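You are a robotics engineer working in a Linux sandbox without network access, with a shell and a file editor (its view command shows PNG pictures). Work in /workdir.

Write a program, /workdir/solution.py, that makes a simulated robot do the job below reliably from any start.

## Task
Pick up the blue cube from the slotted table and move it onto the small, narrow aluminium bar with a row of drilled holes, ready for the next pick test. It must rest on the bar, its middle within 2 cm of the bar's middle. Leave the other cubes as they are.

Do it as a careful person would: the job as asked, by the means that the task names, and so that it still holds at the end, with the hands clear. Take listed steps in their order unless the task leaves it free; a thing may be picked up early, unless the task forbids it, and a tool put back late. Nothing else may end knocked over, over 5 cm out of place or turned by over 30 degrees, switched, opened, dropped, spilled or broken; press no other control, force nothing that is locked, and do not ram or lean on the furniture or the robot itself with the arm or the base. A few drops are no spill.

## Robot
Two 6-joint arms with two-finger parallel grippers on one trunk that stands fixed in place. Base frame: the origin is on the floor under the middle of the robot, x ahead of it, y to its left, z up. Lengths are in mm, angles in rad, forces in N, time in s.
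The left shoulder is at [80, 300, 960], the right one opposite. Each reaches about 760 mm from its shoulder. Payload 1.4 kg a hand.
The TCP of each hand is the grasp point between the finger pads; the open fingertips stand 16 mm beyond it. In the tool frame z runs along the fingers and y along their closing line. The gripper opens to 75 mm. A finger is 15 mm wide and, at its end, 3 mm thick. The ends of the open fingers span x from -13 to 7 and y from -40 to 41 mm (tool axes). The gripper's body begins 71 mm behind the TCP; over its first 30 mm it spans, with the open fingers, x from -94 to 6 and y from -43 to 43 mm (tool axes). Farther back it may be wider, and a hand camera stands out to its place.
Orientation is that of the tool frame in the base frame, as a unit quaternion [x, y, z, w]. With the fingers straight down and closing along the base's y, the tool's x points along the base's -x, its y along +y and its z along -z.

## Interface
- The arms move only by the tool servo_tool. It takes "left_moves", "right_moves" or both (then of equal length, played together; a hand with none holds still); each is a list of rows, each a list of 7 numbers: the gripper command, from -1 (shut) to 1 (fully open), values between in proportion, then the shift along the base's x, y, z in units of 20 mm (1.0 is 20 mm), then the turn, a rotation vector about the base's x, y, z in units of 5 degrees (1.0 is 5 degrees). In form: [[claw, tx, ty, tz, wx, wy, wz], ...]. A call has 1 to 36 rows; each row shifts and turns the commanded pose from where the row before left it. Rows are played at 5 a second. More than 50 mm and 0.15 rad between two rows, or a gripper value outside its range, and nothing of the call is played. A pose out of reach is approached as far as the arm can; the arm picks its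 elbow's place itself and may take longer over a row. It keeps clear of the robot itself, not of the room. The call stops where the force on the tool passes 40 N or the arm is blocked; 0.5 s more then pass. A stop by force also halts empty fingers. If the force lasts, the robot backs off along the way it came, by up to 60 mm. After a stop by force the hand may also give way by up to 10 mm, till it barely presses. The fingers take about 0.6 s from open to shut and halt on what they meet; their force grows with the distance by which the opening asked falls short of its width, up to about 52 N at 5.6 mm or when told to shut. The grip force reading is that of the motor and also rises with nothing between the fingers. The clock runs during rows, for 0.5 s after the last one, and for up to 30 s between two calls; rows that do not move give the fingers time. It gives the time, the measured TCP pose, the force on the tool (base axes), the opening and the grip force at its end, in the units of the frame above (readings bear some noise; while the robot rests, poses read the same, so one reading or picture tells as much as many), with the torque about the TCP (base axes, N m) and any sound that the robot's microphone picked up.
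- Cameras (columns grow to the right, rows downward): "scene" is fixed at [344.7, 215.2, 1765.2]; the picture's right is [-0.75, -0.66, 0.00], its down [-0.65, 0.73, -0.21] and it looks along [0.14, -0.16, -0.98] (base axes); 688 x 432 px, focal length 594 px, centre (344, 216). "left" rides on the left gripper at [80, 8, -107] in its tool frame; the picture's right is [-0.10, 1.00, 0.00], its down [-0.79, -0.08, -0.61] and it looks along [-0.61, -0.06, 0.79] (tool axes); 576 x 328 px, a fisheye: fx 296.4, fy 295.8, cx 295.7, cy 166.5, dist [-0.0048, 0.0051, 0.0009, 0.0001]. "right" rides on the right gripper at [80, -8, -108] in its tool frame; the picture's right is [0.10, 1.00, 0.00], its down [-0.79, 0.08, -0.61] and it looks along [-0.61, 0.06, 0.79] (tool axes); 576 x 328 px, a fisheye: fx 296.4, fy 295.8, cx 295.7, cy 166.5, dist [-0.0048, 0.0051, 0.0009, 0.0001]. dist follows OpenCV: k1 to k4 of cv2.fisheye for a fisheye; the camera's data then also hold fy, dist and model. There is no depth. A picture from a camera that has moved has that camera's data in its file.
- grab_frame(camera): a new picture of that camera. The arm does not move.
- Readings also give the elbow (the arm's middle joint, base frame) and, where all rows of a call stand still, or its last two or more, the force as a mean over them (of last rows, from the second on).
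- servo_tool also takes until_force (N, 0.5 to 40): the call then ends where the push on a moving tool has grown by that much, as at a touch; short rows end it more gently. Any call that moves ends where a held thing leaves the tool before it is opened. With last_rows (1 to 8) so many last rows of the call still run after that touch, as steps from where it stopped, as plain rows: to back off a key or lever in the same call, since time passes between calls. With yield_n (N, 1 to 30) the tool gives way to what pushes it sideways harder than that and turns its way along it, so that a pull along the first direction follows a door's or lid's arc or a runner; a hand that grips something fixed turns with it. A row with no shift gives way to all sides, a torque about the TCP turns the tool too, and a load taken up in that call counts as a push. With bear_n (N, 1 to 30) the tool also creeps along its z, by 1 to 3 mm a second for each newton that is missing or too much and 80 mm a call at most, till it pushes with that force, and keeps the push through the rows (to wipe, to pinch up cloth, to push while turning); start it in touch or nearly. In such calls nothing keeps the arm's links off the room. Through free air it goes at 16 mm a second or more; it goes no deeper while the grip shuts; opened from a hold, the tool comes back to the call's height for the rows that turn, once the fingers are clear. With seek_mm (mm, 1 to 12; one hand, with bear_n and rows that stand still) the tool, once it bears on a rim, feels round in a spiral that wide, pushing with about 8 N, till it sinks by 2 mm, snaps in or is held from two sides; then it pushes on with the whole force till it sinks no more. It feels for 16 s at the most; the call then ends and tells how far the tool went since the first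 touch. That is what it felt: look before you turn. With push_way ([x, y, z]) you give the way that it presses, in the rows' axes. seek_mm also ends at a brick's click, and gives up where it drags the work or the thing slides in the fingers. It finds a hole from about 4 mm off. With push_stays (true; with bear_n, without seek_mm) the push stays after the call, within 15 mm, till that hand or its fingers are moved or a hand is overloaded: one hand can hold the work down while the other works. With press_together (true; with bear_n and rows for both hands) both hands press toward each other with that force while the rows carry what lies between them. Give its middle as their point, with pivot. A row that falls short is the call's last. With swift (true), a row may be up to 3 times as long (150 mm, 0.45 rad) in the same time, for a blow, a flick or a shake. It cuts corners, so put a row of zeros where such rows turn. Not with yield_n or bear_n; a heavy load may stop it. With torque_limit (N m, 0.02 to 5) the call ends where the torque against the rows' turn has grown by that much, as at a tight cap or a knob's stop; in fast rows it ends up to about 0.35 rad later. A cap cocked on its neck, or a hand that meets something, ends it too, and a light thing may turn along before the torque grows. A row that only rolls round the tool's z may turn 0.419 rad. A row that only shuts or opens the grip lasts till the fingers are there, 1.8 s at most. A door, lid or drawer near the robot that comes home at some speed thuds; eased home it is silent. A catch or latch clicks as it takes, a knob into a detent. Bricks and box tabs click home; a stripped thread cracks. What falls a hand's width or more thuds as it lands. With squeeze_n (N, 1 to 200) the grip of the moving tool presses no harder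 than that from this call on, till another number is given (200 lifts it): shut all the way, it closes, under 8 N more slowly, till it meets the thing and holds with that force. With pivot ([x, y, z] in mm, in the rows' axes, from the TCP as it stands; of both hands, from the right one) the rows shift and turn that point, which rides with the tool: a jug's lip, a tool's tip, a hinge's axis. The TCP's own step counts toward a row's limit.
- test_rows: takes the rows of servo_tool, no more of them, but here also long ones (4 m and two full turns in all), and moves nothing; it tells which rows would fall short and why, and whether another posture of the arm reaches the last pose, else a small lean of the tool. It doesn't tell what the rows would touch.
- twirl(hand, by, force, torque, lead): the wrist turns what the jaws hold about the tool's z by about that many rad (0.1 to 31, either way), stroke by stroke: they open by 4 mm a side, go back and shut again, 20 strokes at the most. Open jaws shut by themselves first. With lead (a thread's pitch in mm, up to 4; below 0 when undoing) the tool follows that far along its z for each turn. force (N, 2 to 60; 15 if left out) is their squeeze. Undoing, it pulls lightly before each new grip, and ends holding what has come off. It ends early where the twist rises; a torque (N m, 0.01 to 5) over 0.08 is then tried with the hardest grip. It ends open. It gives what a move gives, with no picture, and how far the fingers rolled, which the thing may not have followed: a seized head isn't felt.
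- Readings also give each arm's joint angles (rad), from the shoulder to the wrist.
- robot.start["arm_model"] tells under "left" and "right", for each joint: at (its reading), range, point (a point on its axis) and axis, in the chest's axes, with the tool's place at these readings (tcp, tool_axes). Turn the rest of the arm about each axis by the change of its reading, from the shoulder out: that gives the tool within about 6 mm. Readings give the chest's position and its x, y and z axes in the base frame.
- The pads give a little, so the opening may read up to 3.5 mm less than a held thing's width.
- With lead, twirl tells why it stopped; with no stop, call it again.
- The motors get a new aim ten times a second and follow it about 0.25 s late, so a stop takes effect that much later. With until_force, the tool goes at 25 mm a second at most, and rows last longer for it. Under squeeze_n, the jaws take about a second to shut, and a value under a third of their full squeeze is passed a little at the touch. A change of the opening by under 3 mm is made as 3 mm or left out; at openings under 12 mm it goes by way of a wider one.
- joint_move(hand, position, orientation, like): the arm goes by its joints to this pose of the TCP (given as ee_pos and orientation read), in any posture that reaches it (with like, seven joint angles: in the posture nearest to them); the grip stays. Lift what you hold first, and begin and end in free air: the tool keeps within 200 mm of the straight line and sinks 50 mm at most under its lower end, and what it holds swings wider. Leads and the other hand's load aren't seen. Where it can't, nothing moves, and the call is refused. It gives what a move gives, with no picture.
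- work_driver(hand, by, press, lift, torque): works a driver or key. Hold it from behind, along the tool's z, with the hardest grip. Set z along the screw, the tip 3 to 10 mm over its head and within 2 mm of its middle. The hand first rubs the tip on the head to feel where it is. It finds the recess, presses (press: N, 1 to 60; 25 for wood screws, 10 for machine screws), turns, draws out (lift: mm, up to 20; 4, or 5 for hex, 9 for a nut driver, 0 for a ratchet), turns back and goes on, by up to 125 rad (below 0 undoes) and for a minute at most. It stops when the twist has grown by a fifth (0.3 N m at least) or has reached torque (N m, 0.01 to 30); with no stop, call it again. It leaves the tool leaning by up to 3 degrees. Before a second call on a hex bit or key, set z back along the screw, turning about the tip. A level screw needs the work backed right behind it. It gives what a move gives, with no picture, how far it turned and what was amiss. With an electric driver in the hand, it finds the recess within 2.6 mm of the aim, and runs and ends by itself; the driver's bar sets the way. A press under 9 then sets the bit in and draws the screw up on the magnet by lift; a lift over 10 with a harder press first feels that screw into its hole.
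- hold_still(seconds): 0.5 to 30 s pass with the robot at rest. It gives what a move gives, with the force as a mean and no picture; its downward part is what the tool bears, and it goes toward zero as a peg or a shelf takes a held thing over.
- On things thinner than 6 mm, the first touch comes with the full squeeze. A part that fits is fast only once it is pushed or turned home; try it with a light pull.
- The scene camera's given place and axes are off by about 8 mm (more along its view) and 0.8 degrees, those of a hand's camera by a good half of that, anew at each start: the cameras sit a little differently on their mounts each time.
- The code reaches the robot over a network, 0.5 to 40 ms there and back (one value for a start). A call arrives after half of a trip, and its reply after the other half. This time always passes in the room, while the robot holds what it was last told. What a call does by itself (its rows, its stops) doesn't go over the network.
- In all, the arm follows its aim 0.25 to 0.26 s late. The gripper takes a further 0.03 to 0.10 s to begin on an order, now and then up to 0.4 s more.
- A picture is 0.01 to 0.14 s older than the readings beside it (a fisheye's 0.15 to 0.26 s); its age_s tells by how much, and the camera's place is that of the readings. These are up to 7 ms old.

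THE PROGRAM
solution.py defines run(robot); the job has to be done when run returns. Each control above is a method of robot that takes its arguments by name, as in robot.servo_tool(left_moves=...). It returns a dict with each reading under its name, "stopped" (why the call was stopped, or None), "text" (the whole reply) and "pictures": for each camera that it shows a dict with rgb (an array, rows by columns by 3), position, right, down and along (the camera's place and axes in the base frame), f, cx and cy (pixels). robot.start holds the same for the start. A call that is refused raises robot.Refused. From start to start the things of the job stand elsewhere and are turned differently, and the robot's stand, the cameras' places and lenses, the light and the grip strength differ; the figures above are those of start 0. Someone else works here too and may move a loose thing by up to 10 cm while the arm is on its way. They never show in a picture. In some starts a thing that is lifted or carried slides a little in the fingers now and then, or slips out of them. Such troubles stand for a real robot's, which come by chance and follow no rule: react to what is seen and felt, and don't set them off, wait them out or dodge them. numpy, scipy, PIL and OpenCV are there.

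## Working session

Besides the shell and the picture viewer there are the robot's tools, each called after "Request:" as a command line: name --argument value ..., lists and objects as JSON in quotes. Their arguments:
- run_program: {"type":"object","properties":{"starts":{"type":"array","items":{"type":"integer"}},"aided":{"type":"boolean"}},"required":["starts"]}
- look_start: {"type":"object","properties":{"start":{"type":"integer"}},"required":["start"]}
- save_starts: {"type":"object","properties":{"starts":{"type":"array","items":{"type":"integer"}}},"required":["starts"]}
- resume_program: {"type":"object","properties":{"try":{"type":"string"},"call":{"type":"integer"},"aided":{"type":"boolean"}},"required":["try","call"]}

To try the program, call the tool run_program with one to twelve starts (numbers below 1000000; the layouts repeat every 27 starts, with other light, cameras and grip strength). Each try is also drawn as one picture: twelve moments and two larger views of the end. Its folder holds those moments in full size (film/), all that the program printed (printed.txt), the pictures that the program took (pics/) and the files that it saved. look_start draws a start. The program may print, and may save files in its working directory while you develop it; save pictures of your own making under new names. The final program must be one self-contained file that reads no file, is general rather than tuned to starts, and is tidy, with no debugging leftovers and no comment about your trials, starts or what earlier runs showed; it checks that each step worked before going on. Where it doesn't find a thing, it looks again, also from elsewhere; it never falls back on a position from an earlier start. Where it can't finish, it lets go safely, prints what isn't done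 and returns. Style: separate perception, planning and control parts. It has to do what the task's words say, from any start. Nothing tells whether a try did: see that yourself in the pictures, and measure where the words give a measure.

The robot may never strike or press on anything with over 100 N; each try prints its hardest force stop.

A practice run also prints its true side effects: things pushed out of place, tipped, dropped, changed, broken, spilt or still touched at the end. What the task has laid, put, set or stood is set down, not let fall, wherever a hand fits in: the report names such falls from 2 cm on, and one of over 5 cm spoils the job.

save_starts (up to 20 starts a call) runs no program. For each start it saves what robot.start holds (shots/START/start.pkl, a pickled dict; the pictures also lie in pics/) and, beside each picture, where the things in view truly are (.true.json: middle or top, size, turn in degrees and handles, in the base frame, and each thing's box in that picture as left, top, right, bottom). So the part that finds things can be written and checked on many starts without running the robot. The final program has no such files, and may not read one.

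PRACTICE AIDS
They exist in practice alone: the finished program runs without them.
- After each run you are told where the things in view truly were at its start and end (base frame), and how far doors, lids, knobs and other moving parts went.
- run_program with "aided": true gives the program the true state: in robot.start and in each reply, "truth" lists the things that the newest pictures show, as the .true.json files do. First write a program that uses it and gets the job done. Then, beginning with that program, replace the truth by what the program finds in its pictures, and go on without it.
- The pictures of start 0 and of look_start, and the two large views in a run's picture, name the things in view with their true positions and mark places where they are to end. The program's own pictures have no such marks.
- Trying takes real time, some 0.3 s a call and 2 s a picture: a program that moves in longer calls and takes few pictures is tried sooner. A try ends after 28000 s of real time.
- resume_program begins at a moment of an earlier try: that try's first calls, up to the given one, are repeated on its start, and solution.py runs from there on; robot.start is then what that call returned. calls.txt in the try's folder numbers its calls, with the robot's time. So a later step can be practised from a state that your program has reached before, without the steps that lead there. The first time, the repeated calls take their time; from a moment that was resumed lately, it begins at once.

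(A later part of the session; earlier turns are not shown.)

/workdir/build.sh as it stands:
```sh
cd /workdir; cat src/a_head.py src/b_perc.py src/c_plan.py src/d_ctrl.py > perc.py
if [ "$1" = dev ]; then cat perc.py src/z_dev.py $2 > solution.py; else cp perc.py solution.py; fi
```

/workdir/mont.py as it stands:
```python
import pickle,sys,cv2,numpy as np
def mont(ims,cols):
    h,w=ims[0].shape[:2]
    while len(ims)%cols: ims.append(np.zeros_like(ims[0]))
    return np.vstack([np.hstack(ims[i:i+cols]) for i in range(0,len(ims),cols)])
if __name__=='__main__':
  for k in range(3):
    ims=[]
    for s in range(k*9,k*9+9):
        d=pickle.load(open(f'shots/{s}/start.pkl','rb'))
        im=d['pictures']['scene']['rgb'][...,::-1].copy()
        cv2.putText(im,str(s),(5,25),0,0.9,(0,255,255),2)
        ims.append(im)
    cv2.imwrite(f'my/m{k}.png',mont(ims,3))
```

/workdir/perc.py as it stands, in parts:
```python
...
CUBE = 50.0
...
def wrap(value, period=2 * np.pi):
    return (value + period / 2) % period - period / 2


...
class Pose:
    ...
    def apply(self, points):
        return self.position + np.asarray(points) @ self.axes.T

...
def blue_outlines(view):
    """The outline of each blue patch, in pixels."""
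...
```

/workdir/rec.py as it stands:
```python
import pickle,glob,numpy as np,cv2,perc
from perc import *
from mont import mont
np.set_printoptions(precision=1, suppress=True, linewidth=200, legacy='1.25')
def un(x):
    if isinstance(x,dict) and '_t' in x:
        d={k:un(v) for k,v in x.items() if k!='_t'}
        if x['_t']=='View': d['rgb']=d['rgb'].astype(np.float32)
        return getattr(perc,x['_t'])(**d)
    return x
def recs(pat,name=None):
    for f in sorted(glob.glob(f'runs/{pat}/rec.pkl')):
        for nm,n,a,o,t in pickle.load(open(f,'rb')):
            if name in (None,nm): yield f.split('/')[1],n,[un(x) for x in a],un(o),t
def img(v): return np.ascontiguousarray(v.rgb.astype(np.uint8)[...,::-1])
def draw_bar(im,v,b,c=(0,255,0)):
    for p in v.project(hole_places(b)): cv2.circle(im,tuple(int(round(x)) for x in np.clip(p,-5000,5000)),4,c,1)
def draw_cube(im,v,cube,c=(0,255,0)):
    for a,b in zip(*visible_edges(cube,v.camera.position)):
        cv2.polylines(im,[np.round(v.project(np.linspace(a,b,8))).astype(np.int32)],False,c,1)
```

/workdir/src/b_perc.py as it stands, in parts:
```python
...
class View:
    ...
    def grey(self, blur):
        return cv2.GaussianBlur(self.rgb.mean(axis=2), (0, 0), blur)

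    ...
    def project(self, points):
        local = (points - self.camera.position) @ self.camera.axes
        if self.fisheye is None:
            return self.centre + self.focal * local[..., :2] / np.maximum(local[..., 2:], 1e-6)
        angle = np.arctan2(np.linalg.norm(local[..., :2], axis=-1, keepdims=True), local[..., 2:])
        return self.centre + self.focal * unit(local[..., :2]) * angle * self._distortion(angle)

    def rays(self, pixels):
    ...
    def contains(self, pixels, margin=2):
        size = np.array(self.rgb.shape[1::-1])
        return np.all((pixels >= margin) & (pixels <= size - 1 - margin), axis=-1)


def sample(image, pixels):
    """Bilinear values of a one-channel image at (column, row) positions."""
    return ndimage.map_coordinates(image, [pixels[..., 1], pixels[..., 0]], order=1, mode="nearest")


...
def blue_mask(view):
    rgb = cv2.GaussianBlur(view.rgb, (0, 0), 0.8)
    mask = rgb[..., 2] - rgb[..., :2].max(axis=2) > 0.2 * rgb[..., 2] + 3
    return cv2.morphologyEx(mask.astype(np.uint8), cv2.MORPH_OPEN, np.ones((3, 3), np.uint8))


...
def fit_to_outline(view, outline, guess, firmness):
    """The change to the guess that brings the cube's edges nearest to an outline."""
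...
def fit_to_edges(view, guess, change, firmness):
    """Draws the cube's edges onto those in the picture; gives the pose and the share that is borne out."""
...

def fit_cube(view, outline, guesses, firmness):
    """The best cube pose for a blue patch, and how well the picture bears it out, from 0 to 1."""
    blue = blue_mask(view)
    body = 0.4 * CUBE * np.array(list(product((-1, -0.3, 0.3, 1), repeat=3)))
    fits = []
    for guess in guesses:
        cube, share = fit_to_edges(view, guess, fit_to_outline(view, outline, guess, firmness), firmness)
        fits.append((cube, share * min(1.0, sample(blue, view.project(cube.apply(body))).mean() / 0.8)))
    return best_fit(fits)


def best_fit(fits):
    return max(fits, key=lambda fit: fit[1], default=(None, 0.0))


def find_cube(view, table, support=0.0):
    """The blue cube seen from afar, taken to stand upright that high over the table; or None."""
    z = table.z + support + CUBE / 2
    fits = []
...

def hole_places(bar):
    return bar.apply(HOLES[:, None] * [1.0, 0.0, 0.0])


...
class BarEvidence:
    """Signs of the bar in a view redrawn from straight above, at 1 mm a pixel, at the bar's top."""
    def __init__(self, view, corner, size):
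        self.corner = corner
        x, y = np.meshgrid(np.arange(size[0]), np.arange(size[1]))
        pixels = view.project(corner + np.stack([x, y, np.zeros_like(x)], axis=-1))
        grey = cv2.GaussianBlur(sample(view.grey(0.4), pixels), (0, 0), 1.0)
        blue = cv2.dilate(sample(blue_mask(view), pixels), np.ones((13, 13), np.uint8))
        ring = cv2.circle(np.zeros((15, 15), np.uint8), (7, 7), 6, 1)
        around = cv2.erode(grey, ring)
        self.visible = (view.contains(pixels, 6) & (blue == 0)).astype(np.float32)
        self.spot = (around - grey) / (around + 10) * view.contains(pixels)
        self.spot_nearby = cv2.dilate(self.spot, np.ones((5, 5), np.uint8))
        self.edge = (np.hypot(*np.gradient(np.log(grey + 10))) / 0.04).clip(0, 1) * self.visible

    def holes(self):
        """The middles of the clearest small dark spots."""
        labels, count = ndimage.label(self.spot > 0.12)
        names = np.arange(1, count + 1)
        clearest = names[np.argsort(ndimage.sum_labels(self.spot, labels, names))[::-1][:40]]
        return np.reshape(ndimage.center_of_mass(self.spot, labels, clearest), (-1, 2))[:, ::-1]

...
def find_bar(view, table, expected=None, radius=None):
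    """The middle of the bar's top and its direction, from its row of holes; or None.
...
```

View /workdir/my/fp.png

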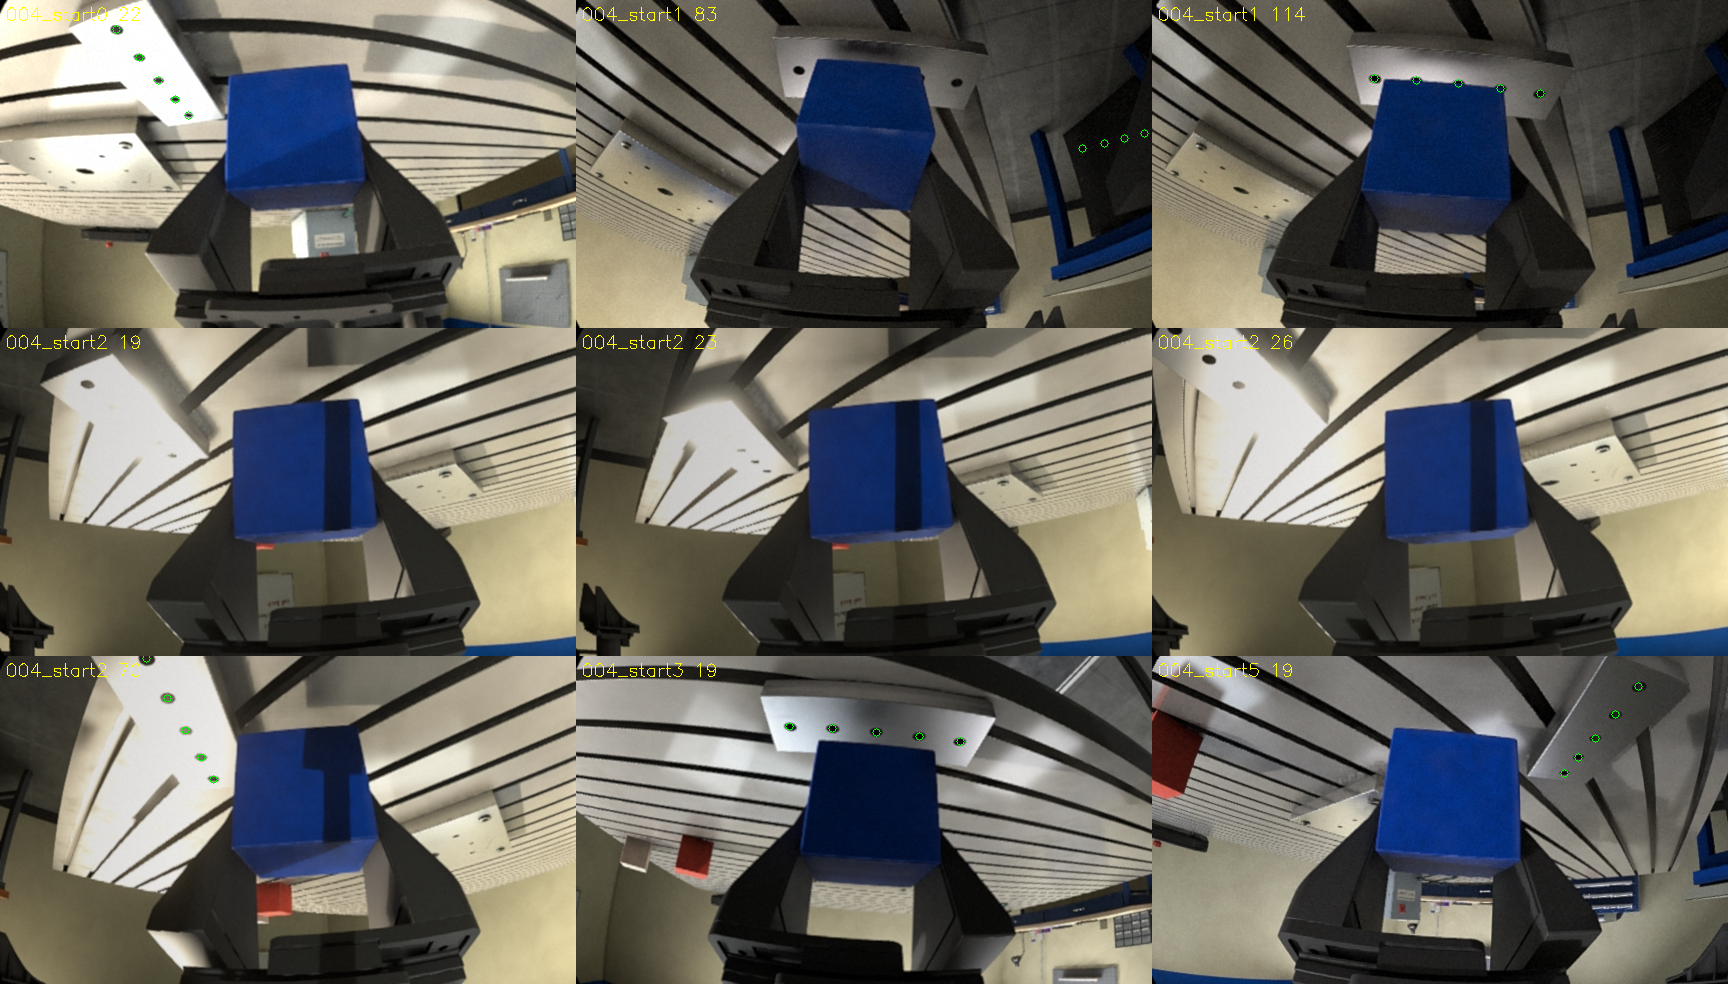

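```bash
cd /workdir; python - <<'E'
import re
p='src/b_perc.py'; s=open(p).read()
old=s[s.index("        grey = cv2.GaussianBlur(sample(view.grey(0.4), pixels), (0, 0), 1.0)"):s.index("    def holes(self):")]
new='''        grey = cv2.GaussianBlur(sample(view.grey(0.4), pixels), (0, 0), 1.0)
        blue = cv2.dilate(sample(blue_mask(view), pixels), np.ones((13, 13), np.uint8))
        ring = cv2.circle(np.zeros((15, 15), np.uint8), (7, 7), 6, 1)
        around = cv2.erode(grey, ring, borderValue=0)
        self.visible = (view.contains(pixels, 6) & (blue == 0) & (grey < GLARE)).astype(np.float32)
        self.spot = (around - grey) / (around + 10) * view.contains(pixels)
        self.spot_nearby = cv2.dilate(self.spot, np.ones((5, 5), np.uint8))
        self.edge = (np.hypot(*np.gradient(np.log(grey + 10))) / 0.04).clip(0, 1) * self.visible

'''
s=s.replace(old,new)
open(p,'w').write(s)
p='src/b_perc.py'; s=open(p).read()
s=s.replace('''def hole_places(bar):''','''GLARE = 235  # grey value from which a reflection may wash out a hole


def hole_places(bar):''')
open(p,'w').write(s)
E
sh build.sh dev
cat > t8.py <<'E'
from rec import *
import sys
log=[]
J=BarEvidence.judge
def judge(s,m,h):
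    r=J(s,m,h); log.append((s.corner[:2]+m,h,*r)); return r
BarEvidence.judge=judge
last=None
for r,n,a,o,t in recs(sys.argv[1],'find_bar'):
    if (r,n)==last: continue
    last=r,n
    T=t.get('drilled aluminium bar'); 
    if not T: continue
    log.clear(); find_bar(a[0],a[1]); 
    if not log: print(r,n,'no holes'); continue
    m,h,sc,seen,miss=log[0]
    d=np.linalg.norm(m-T['centre'][:2],axis=1); near=(d<45)&(np.abs(wrap(np.degrees(h)-T['yaw'],180))<10)
    def b(k):
        if not k.any(): return '-'
        i=np.argmax(np.where(k,sc,-9)); return '%.1f/%d/%d d%.0f'%(sc[i],seen[i],miss[i],d[i])
    i=np.argmax(np.where(near,sc,-9)); alt=near&(np.linalg.norm(m-m[i],axis=1)>10)
    print(r[4:],n,'scene' if a[0].fisheye is None else 'hand','max %d'%a[0].grey(1).max(),'| near',b(near),'| alt',b(alt),'| far',b(d>120), '| far3',b((d>120)&(seen>=3)))
E
python t8.py '004*' | awk 'NR%2==0 || /start2|start1/'
```

```text
start0 22 hand max 254 | near 6.5/5/0 d3 | alt 4.6/4/0 d25 | far 2.4/2/0 d159 | far3 -
start0 35 scene max 233 | near 3.7/3/0 d4 | alt 1.3/2/0 d25 | far 1.4/2/0 d301 | far3 0.1/3/2 d285
start1 5 scene max 249 | near 6.4/5/0 d9 | alt 3.8/4/1 d21 | far 1.4/1/0 d193 | far3 1.2/3/1 d502
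start1 19 hand max 241 | near 3.1/2/0 d17 | alt 0.5/1/1 d17 | far 1.2/1/0 d305 | far3 0.5/3/2 d296
start1 21 hand max 213 | near - | alt - | far -0.2/1/1 d121 | far3 -
start1 36 scene max 249 | near 6.6/5/0 d10 | alt 3.8/4/1 d28 | far 1.8/4/1 d447 | far3 1.8/4/1 d447
start1 50 hand max 215 | near 6.0/5/0 d8 | alt 4.4/4/0 d27 | far 0.9/1/0 d201 | far3 0.0/3/2 d328
start1 52 hand max 254 | near 2.0/2/0 d9 | alt 1.9/2/0 d20 | far 0.9/1/0 d203 | far3 -
start1 64 scene max 250 | near 3.0/2/0 d10 | alt 0.5/1/1 d20 | far 1.2/1/0 d559 | far3 0.7/3/2 d451
004_start1 79 no holes
start1 80 scene max 249 | near 6.4/5/0 d9 | alt 3.7/4/1 d28 | far 1.2/1/0 d566 | far3 0.8/3/2 d452
start1 83 hand max 210 | near 3.0/2/0 d16 | alt 0.7/1/1 d17 | far 2.3/4/1 d156 | far3 2.3/4/1 d156
start1 99 scene max 250 | near 6.4/5/0 d9 | alt 3.8/4/1 d21 | far 1.8/2/0 d585 | far3 0.8/3/2 d452
start1 114 hand max 217 | near 4.6/5/0 d16 | alt 2.2/4/1 d36 | far 1.0/1/0 d205 | far3 0.2/3/2 d253
start1 116 hand max 223 | near 2.6/2/0 d18 | alt 0.7/1/0 d42 | far 1.2/1/0 d262 | far3 0.6/3/1 d129
start1 129 scene max 249 | near 3.1/2/0 d10 | alt 0.6/1/1 d20 | far 1.1/1/0 d559 | far3 0.8/3/2 d451
004_start1 144 no holes
start1 145 scene max 249 | near 6.5/5/0 d10 | alt 3.8/4/1 d21 | far 1.2/4/1 d489 | far3 1.2/4/1 d489
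start1 148 hand max 220 | near 3.1/2/0 d16 | alt 0.6/1/1 d17 | far 1.7/2/0 d128 | far3 0.3/3/2 d155
start1 149 scene max 250 | near -0.2/2/3 d7 | alt -0.6/2/3 d28 | far 1.8/4/1 d468 | far3 1.8/4/1 d468
start1 151 hand max 195 | near 3.7/3/0 d13 | alt 2.6/2/0 d22 | far 1.1/3/2 d308 | far3 1.1/3/2 d308
start1 167 scene max 250 | near 6.4/5/0 d10 | alt 3.7/4/1 d21 | far 1.7/4/1 d447 | far3 1.7/4/1 d447
start1 184 hand max 192 | near 6.0/5/0 d13 | alt 4.4/4/0 d19 | far 1.6/2/0 d163 | far3 0.0/3/2 d167
start1 186 hand max 213 | near 3.0/2/0 d15 | alt 1.2/1/0 d40 | far 1.8/2/0 d258 | far3 0.4/3/2 d269
start1 198 scene max 249 | near 3.1/2/0 d10 | alt 0.5/1/1 d20 | far 1.6/4/1 d489 | far3 1.6/4/1 d489
start2 5 scene max 254 | near 6.6/5/0 d8 | alt 3.8/4/1 d21 | far 1.3/1/0 d501 | far3 -
start2 19 hand max 233 | near 0.2/2/3 d1 | alt -2.3/1/4 d22 | far -0.3/1/1 d186 | far3 -
start2 20 scene max 254 | near 6.5/5/0 d10 | alt 3.9/4/1 d21 | far 1.3/1/0 d490 | far3 -
start2 23 hand max 238 | near 2.0/3/2 d2 | alt 1.6/3/2 d21 | far 0.8/1/0 d179 | far3 -
start2 24 scene max 254 | near 6.5/5/0 d9 | alt 3.8/4/1 d21 | far 1.3/1/0 d483 | far3 -
start2 26 hand max 238 | near 1.3/2/1 d24 | alt 0.5/2/2 d4 | far 1.1/1/0 d145 | far3 0.1/3/2 d296
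start2 27 scene max 254 | near 6.6/5/0 d9 | alt 3.9/4/1 d21 | far 1.3/1/0 d491 | far3 0.9/3/2 d140
start2 44 scene max 254 | near 6.6/5/0 d9 | alt 3.9/4/1 d21 | far 1.3/1/0 d482 | far3 -
start2 64 hand max 231 | near 0.4/2/2 d45 | alt 0.3/2/3 d5 | far 0.8/1/0 d299 | far3 -
start2 65 scene max 254 | near 6.6/5/0 d9 | alt 3.9/4/1 d21 | far 1.3/1/0 d490 | far3 0.4/3/2 d438
start2 67 hand max 250 | near 3.0/3/0 d23 | alt 2.3/2/0 d45 | far 1.2/1/0 d227 | far3 -
start2 68 scene max 254 | near 6.6/5/0 d9 | alt 3.9/4/1 d21 | far 1.4/1/0 d490 | far3 -
start2 70 hand max 239 | near 4.6/4/0 d6 | alt 4.5/4/0 d23 | far 0.8/1/0 d278 | far3 -
start2 73 hand max 242 | near 1.2/1/0 d25 | alt 1.2/1/0 d12 | far 0.8/1/0 d243 | far3 -
start2 85 scene max 254 | near 3.1/2/0 d10 | alt 0.3/1/1 d27 | far 1.3/1/0 d502 | far3 0.5/3/2 d437
start2 100 hand max 235 | near - | alt - | far 1.1/1/0 d558 | far3 -
start2 101 scene max 254 | near 6.5/5/0 d9 | alt 3.8/4/1 d21 | far 1.5/2/0 d461 | far3 -
start2 104 hand max 241 | near 5.1/5/0 d3 | alt 2.9/4/1 d22 | far 1.4/2/0 d255 | far3 -
start2 106 hand max 254 | near 3.0/2/0 d1 | alt 0.7/1/1 d22 | far 0.8/1/0 d225 | far3 -
start2 119 scene max 254 | near 3.8/3/0 d9 | alt 1.3/2/1 d25 | far 1.3/1/0 d486 | far3 -
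start3 5 scene max 253 | near 6.6/5/0 d9 | alt 5.4/5/0 d28 | far 2.2/4/1 d137 | far3 2.2/4/1 d137
start3 21 hand max 239 | near 2.9/2/0 d3 | alt 0.6/1/0 d27 | far 1.1/3/1 d228 | far3 1.1/3/1 d228
start4 5 scene max 196 | near 6.4/5/0 d2 | alt 4.0/4/1 d24 | far 1.3/1/0 d316 | far3 0.4/3/2 d477
start4 21 hand max 241 | near 5.9/5/0 d3 | alt 3.4/4/1 d25 | far 0.7/1/0 d162 | far3 -
start4 46 hand max 229 | near 5.1/5/0 d11 | alt 2.8/4/1 d30 | far 1.5/2/0 d314 | far3 0.8/3/2 d180
start4 50 hand max 244 | near 3.2/2/0 d4 | alt 0.6/1/1 d20 | far 1.4/1/0 d193 | far3 -
start4 77 hand max 215 | near - | alt - | far 0.9/1/0 d227 | far3 -
start4 81 hand max 232 | near 5.8/5/0 d1 | alt 3.2/4/1 d22 | far -1.4/1/2 d223 | far3 -
start4 97 scene max 196 | near 3.9/3/0 d3 | alt 1.3/2/1 d24 | far 1.2/1/0 d332 | far3 0.3/3/2 d477
start4 113 scene max 193 | near 6.4/5/0 d2 | alt 3.9/4/1 d24 | far 1.3/2/0 d587 | far3 0.7/3/2 d440
start4 118 hand max 245 | near 3.2/2/0 d3 | alt 1.1/1/0 d29 | far 1.1/1/0 d193 | far3 -
start4 146 hand max 222 | near - | alt - | far 1.0/1/0 d246 | far3 -
start4 150 hand max 241 | near 5.9/5/0 d1 | alt 3.3/4/1 d22 | far 0.8/1/0 d269 | far3 -
start4 167 scene max 196 | near 3.7/3/0 d1 | alt 1.3/2/1 d23 | far 1.3/1/0 d358 | far3 0.9/3/1 d308
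start4 183 scene max 195 | near 6.4/5/0 d1 | alt 3.9/4/1 d24 | far 1.3/2/0 d588 | far3 0.5/3/2 d477
start4 188 hand max 250 | near 3.0/2/0 d3 | alt 0.6/1/1 d26 | far 0.1/1/1 d192 | far3 -
start5 5 scene max 206 | near 6.7/5/0 d5 | alt 4.1/4/1 d26 | far 1.2/1/0 d480 | far3 1.0/3/2 d450
start5 21 hand max 222 | near 2.1/2/0 d5 | alt 2.0/2/0 d26 | far 0.7/1/0 d186 | far3 -
start5 49 hand max 254 | near - | alt - | far 1.7/4/1 d327 | far3 1.7/4/1 d327
start5 52 hand max 236 | near 5.9/5/0 d3 | alt 4.5/4/0 d25 | far 1.2/2/0 d121 | far3 0.2/3/2 d236
start5 65 scene max 207 | near 3.6/3/0 d5 | alt 0.7/2/1 d19 | far 1.1/1/0 d501 | far3 0.8/3/2 d193
start5 81 scene max 207 | near 6.6/5/0 d5 | alt 4.0/4/1 d27 | far 1.0/1/0 d517 | far3 0.8/3/2 d193
start5 85 hand max 222 | near 2.1/2/0 d26 | alt 2.1/2/0 d10 | far 1.0/1/0 d249 | far3 0.7/3/2 d199
start5 113 hand max 226 | near - | alt - | far 1.4/2/0 d181 | far3 1.1/3/1 d132
start5 116 hand max 234 | near 6.0/5/0 d3 | alt 4.4/4/0 d25 | far 1.0/1/0 d167 | far3 0.5/3/2 d221
start5 131 scene max 207 | near 4.1/3/0 d5 | alt 1.4/2/1 d27 | far 1.3/1/0 d541 | far3 1.1/3/2 d193
start5 147 scene max 207 | near 6.6/5/0 d6 | alt 4.0/4/1 d27 | far 1.2/1/0 d535 | far3 0.6/3/2 d190
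start5 151 hand max 210 | near 2.1/2/0 d8 | alt 2.1/2/0 d25 | far 1.0/1/0 d123 | far3 -
start5 175 scene max 207 | near 4.0/3/0 d5 | alt 1.4/2/1 d27 | far 1.4/1/0 d541 | far3 -
start5 193 scene max 207 | near 4.1/3/0 d5 | alt 1.4/2/1 d27 | far 1.3/1/0 d539 | far3 0.8/3/2 d193
```

```bash
cd /workdir; awk '/^ *(98|99|1[01][0-9]|16[4-9]|17[0-9]|18[0-9]|19[0-9]) /' runs/004_start5/trace.txt | grep -v 'fit_slots.*array' | cut -c1-200
```

```text
    98 find_bar scene [ 334.2 -492.   879.2] 88 lean 0.0 true [453.0, 64.0, 856.0] 48.0 tilt 0 ERR [-118.8 -556.    23.2] 40.5 0.4s
    98 find_cube scene [458.8  69.1 892.2] 48 lean 0.0 true [455.0, 65.0, 887.0] 138.0 tilt 0 ERR [3.8 4.1 5.2] -0.3 0.1s
99 151.1 r pick/move aim [409.3  14.8 945.2] err [-5.2 -3.4  0.9] tilt 35 slack 90 F [-4.7, -3.7, -1.4] 74.9  
    100 measure_resting_cube right [457.9  61.6 902.5] 48 lean 0.0 true [455.0, 65.0, 887.0] 138.0 tilt 0 ERR [ 2.9 -3.4 15.5] -0.2 0.1s
101 152.9 r pick/close_in/move aim [437.7  39.4 934.9] err [-2.3 -2.   2.8] tilt 30 slack 51 F [-5.0, -5.0, -1.5] 74.9  
    102 measure_resting_cube right [458.1  59.8 902.4] 48 lean 0.0 true [455.0, 65.0, 887.0] 138.0 tilt 0 ERR [ 3.1 -5.2 15.4] 0.1 0.3s
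103 154.2 r pick/close_in/move aim [442.1  42.  925.5] err [-4.7 -3.4  3.2] tilt 30 slack 51 F [-4.7, -4.3, 0.1] 74.9  
104 156.1 r pick/close_in/move aim [458.1  59.8 886.9] err [-3.6 -3.8  3.9] tilt 30 slack 44 F [-4.2, -3.4, -0.3] 74.9  
105 157.2 r pick/close_in/nudge aim [461.7  63.7 880. ] err [-2.9 -4.1  3.9] tilt 30 slack 41 F [-5.2, -4.5, -0.7] 74.9  
    106 measure_resting_cube right [457.2  60.4 903.6] 48 lean 0.0 true [455.0, 65.0, 887.0] 138.0 tilt 0 ERR [ 2.2 -4.6 16.6] 0.1 0.3s
107 158.9 r pick/set_grip aim [461.7  63.7 880. ] err [-2.6 -2.3  4.6] tilt 30 slack 41 F [-1.6, -1.9, 0.6] 49.0  
108 160.6 r pick/move aim [459.1  61.4 907.1] err [-2.5 -3.4 -8.7] tilt 30 slack 34 F [-3.7, -3.4, -3.3] 49.0  
    109 measure_held_cube right [455.6  56.9 916.2] 48 lean 0.7 true [454.0, 61.0, 900.0] 137.0 tilt 1 ERR [ 1.6 -4.1 16.2] 0.8 0.1s
110 162.3 r deliver/line_up/carry/move aim [456.9  58.2 936.4] err [-3.4 -3.1 -3.1] tilt 28 slack 21 F [-9.4, -10.0, -3.2] 49.0  
111 170.0 r deliver/line_up/carry/move aim [ 358.2 -412.7  936.4] err [-4.1 -1.3 -1.9] tilt 29 slack 86 F [-2.9, 1.7, -2.1] 49.0  
112 170.7 r deliver/line_up/carry/move aim [ 358.2 -412.7  936.4] err [-4.  -1.4 -1.9] tilt 29 slack 86 F [-3.3, 1.4, -1.4] 49.0  
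    113 measure_held_cube right [ 352.3 -413.8  956.1] -2 lean 0.9 true [349.0, -419.0, 940.0] 87.0 tilt 1 ERR [ 3.3  5.2 16.1] 1.0 0.1s
    113 find_bar right None true [453.0, 64.0, 856.0] 48.0 tilt 0 0.4s
    114 find_bar scene [453.9  69.  879.2] 48 lean 0.0 true [453.0, 64.0, 856.0] 48.0 tilt 0 ERR [ 0.9  5.  23.2] 0.4 0.3s
115 179.2 r deliver/line_up/carry/move aim [515.2  17.1 904.6] err [-0.2 -7.1  0.9] tilt 30 slack 17 F [-6.1, -3.8, -1.4] 49.0  
    116 measure_held_cube right [514.1   9.  924.5] 47 lean 0.8 true [513.0, 11.0, 908.0] 137.0 tilt 1 ERR [ 1.1 -2.  16.5] 0.4 0.1s
    116 find_bar right [453.2  60.2 879.2] 49 lean 0.0 true [453.0, 64.0, 856.0] 48.0 tilt 0 ERR [ 0.2 -3.8 23.2] 0.6 0.4s
117 181.9 r deliver/line_up/carry/move aim [454.6  61.6 907.1] err [  0.   -5.  -10.7] tilt 29 slack 33 F [2.8, 1.8, -0.9] 49.0  
    118 measure_held_cube right [453.7  55.3 914.7] 49 lean 2.5 true [452.0, 60.0, 898.0] 138.0 tilt 3 ERR [ 1.7 -4.7 16.7] 0.6 0.1s
    118 find_bar right [455.3  58.4 879.2] 49 lean 0.0 true [453.0, 64.0, 856.0] 48.0 tilt 0 ERR [ 2.3 -5.6 23.2] 0.6 0.0s
119 183.3 r deliver/set_down/move aim [456.6  59.8 897.9] err [ -2.4  -4.5 -10. ] tilt 29 slack 39 F [9.5, 8.6, 0.2] 49.0  
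    164 find_bar scene [232.7 271.3 879. ] 178 lean 0.0 true [453.0, 64.0, 856.0] 48.0 tilt 0 ERR [-220.3  207.3   23. ] 40.5 0.4s
    164 find_cube scene [459.7  69.9 892. ] 48 lean 0.0 true [456.0, 66.0, 887.0] 138.0 tilt 0 ERR [3.7 3.9 5. ] -0.2 0.1s
165 252.4 r pick/move aim [393.   -3.6 944.4] err [-1.3 -4.2  2.8] tilt 44 slack 119 F [-2.2, -2.0, -1.8] 74.9  
    166 measure_resting_cube right [460.1  63.8 902.5] 48 lean 0.0 true [456.0, 66.0, 887.0] 138.0 tilt 0 ERR [ 4.1 -2.2 15.5] -0.3 0.3s
167 254.6 r pick/close_in/move aim [429.7  30.5 924.3] err [-2.  -6.1  3.1] tilt 44 slack 120 F [-4.3, -3.1, -0.8] 74.9  
    168 measure_resting_cube right [460.3  62.8 903.2] 48 lean 0.0 true [456.0, 66.0, 887.0] 138.0 tilt 0 ERR [ 4.3 -3.2 16.2] 0.2 0.3s
169 255.9 r pick/close_in/move aim [435.9  35.4 916.6] err [-2.6 -5.5  3. ] tilt 44 slack 122 F [-7.5, -4.8, -0.6] 74.9  
170 257.8 r pick/close_in/move aim [458.1  60.3 885.1] err [-0.4 -7.5  2.5] tilt 44 slack 103 F [-3.0, -3.1, 0.3] 74.9  
171 258.9 r pick/close_in/nudge aim [458.1  67.8 879.5] err [-0.1 -8.7  3.2] tilt 44 slack 100 F [-3.2, -4.3, 1.0] 74.9  
    172 measure_resting_cube right None true [456.0, 66.0, 887.0] 138.0 tilt 0 0.6s
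173 262.3 r clear_hands/park/move aim [393.1 -13.8 954.6] err [ 6.  -1.3  0.2] tilt 44 slack 114 F [3.1, 3.6, 1.1] 74.9  
174 266.4 r clear_hands/park/move aim [ 303.2 -417.4  977.5] err [ 0.3 -1.7  0.3] tilt 6 slack 27 F [-2.5, 2.3, -2.7] 74.9  
    175 find_bar scene None true [453.0, 64.0, 856.0] 48.0 tilt 0 0.4s
    175 find_bar scene None true [453.0, 64.0, 856.0] 48.0 tilt 0 0.0s
    175 find_cube scene [459.5  70.2 891.7] 48 lean 0.0 true [456.0, 66.0, 887.0] 138.0 tilt 0 ERR [3.5 4.2 4.7] -0.2 0.1s
    176 find_bar scene [232.4 271.3 878.7] 0 lean 0.0 true [453.0, 64.0, 856.0] 48.0 tilt 0 ERR [-220.6  207.3   22.7] 42.0 0.3s
    176 find_cube scene [459.4  69.9 891.7] 48 lean 0.0 true [456.0, 66.0, 887.0] 138.0 tilt 0 ERR [3.4 3.9 4.7] -0.3 0.1s
177 272.0 r pick/move aim [392.7  -3.6 941.2] err [-0.6 -9.4  2.4] tilt 44 slack 119 F [-2.7, -3.1, -1.3] 74.9  
    178 measure_resting_cube right [459.9  64.6 902.4] 48 lean 0.0 true [456.0, 66.0, 887.0] 138.0 tilt 0 ERR [ 3.9 -1.4 15.4] -0.0 0.3s
179 274.1 r pick/close_in/move aim [429.7  31.1 924.2] err [ 1.  -6.2  4.9] tilt 44 slack 120 F [-3.4, -4.1, -1.8] 74.9  
    180 measure_resting_cube right [458.9  63.8 902.8] 48 lean 0.0 true [456.0, 66.0, 887.0] 138.0 tilt 0 ERR [ 2.9 -2.2 15.8] 0.0 0.5s
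181 275.6 r pick/close_in/move aim [434.4  36.5 916.4] err [ 1.8 -6.6  4. ] tilt 44 slack 122 F [-1.9, -2.1, 0.4] 74.9  
182 277.6 r pick/close_in/move aim [456.7  61.3 884.9] err [ 0.1 -7.   3.6] tilt 44 slack 103 F [-3.4, -4.2, 0.5] 74.9  
183 278.7 r pick/close_in/nudge aim [456.7  68.3 878.3] err [ 0.2 -7.   4.1] tilt 44 slack 101 F [-4.0, -3.0, 1.0] 74.9  
    184 measure_resting_cube right [439.5  46.3 896.7] 45 lean 0.0 true [456.0, 66.0, 887.0] 138.0 tilt 0 ERR [-16.5 -19.7   9.7] -2.5 0.6s
185 282.3 r pick/close_in/move aim [393.7  -9.4 952.5] err [ 6.  -0.6 -0.5] tilt 44 slack 115 F [3.5, 3.0, 0.0] 74.9  
186 283.6 r pick/move aim [369.8 -24.5 946.6] err [ 4.4 -4.5 -1.4] tilt 44 slack 107 F [4.0, 2.2, 0.5] 74.9  
    187 measure_resting_cube right [443.   46.2 895.2] 43 lean 0.0 true [456.0, 66.0, 887.0] 138.0 tilt 0 ERR [-13.  -19.8   8.2] -5.1 0.4s
188 286.0 r pick/close_in/move aim [410.1  15.5 917.3] err [ 1.  -6.3  1.6] tilt 44 slack 125 F [-0.9, -1.9, 0.5] 74.9  
    189 measure_resting_cube right [428.4  19.7 913.3] 48 lean 0.0 true [456.0, 66.0, 887.0] 138.0 tilt 0 ERR [-27.6 -46.3  26.3] 0.2 0.2s
190 288.0 r pick/move aim [362.3 -54.3 962.3] err [ 6.  -0.9  1.8] tilt 44 slack 102 F [2.1, 2.5, 1.3] 74.9  
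    191 measure_resting_cube right None true [456.0, 66.0, 887.0] 138.0 tilt 0 0.2s
192 292.0 r clear_hands/park/move aim [ 303.2 -417.4  975.8] err [ 3.  -1.7  2.3] tilt 6 slack 27 F [-1.7, 2.6, -1.0] 74.9  
    193 find_bar scene [ 335.8 -492.1  878.6] 88 lean 0.0 true [453.0, 64.0, 856.0] 48.0 tilt 0 ERR [-117.2 -556.1   22.6] 40.5 0.4s
    193 find_cube scene [459.4  70.1 891.6] 48 lean 0.0 true [456.0, 66.0, 887.0] 138.0 tilt 0 ERR [3.4 4.1 4.6] -0.3 0.1s
```

```bash
cd /workdir; cat > t7.py <<'E'
from rec import *
ims=[]
for r,n,a,o,t in recs('004_start5','measure_resting_cube'):
    if n in (166,172,184,187,189,191):
        im=img(a[0]); 
        for ol in blue_outlines(a[0]):
            for p in ol: cv2.circle(im,(int(p[0]),int(p[1])),1,(0,0,255),-1)
        if o: draw_cube(im,a[0],o)
        cv2.putText(im,f'{r} {n}',(5,20),0,0.6,(0,255,255)); ims.append(im)
cv2.imwrite('my/fp.png',mont(ims,3))
E
python t7.py
```

```text
(no output)
```

View /workdir/my/fp.png

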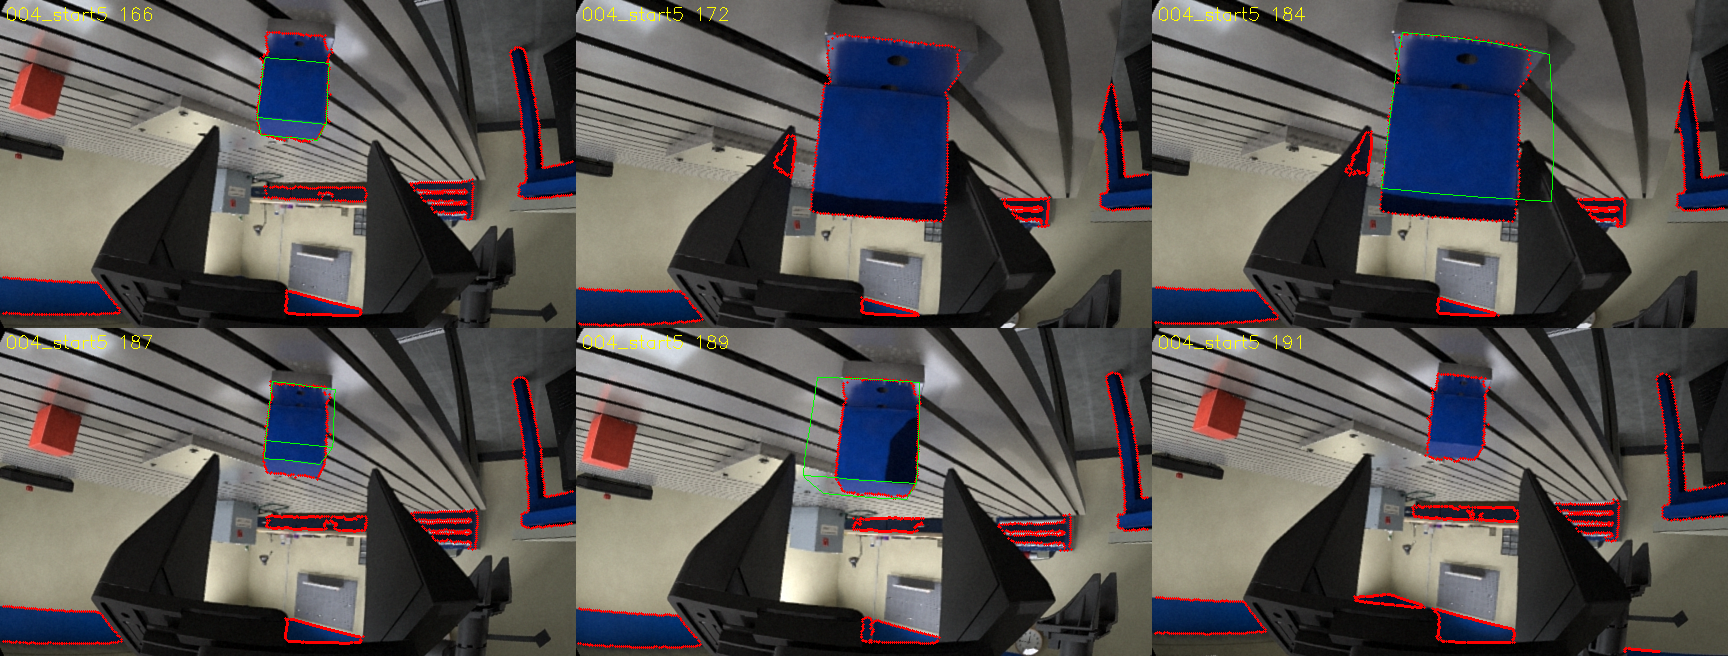

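```bash
cd /workdir; python - <<'E'
p='src/b_perc.py'; s=open(p).read()
old=s[s.index("def fit_cube(view"):s.index("def best_fit(")]
new='''def fit_cube(view, outline, guesses, firmness):
    """The best cube pose for a blue patch, and how well the picture bears it out, from 0 to 1.

    The patch may take in the cube's mirror image below it, so its upper half is also tried alone.
    """
    blue = blue_mask(view)
    body = 0.4 * CUBE * np.array(list(product((-1, -0.3, 0.3, 1), repeat=3)))
    elevation = view.rays(outline)[:, 2]
    fits = []
    for part, guess in product((outline, outline[elevation >= np.median(elevation)]), guesses):
        cube, share = fit_to_edges(view, guess, fit_to_outline(view, part, guess, firmness), firmness)
        fits.append((cube, share * min(1.0, sample(blue, view.project(cube.apply(body))).mean() / 0.9)))
        if fits[-1][1] > 0.92:
            break
    return best_fit(fits)


'''
s=s.replace(old,new)
open(p,'w').write(s)
E
sh build.sh dev
cat > t9.py <<'E'
from rec import *
import sys,time
log=[]
B=perc.best_fit
def bf(f):
    r=B(f); log.append(r[1]); return r
perc.best_fit=bf
for nm in ('find_cube','measure_resting_cube','measure_held_cube'):
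  Q=[]
  for r,n,a,o,t in recs(sys.argv[1],nm):
    t0=time.time(); c=getattr(perc,nm)(*a); t0=time.time()-t0; T=t.get('blue cube'); Q.append((log[-1],t0))
    ch=np.linalg.norm(c.position-o.position) if c and o else 99
    if log[-1]<0.75 or ch>1.5: print(nm,r,n,'q %.2f'%log[-1],'changed %.1f'%ch, c and T and (c.position-T['centre'], round(wrap(np.degrees(c.heading)-T['yaw'],90),1)),'%.1fs'%t0)
  print(nm,len(Q),np.percentile(np.array(Q)*100,[0,5,25,50,95],axis=0).T)
E
python t9.py '004*'
```

```text
find_cube 004_start4 5 q 0.73 changed 0.1 (array([-0.5, -2.2, -8.7]), 2.9) 0.2s
find_cube 36 [[73.1 75.  84.5 88.9 93.8]
 [ 5.   5.  13.5 16.1 16.7]]
measure_resting_cube 004_start5 172 q 1.00 changed 99.0 (array([ 2.3, -2.3, 17.1]), 0.2) 1.0s
measure_resting_cube 004_start5 184 q 0.92 changed 26.7 (array([ 2.4, -2.3, 16.8]), 1.0) 1.0s
measure_resting_cube 004_start5 187 q 0.98 changed 26.2 (array([ 4.2, -1.3, 15.2]), 0.1) 0.5s
measure_resting_cube 004_start5 189 q 0.93 changed 55.0 (array([ 3.6, -2.2, 15.8]), 0.2) 0.1s
measure_resting_cube 004_start5 191 q 0.90 changed 99.0 (array([ 5.3, -2.3, 15.4]), -0.5) 0.2s
measure_resting_cube 75 [[76.2 80.6 86.3 90.5 97.6]
 [ 4.1  4.2 19.8 20.6 80.2]]
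measure_held_cube 004_start3 21 q 0.73 changed 0.0 (array([ 2.5,  3.2, 11. ]), 0.5) 0.2s
measure_held_cube 106 [[72.6 82.1 86.9 90.5 95.2]
 [ 3.8  4.3 19.  19.8 22.4]]
```

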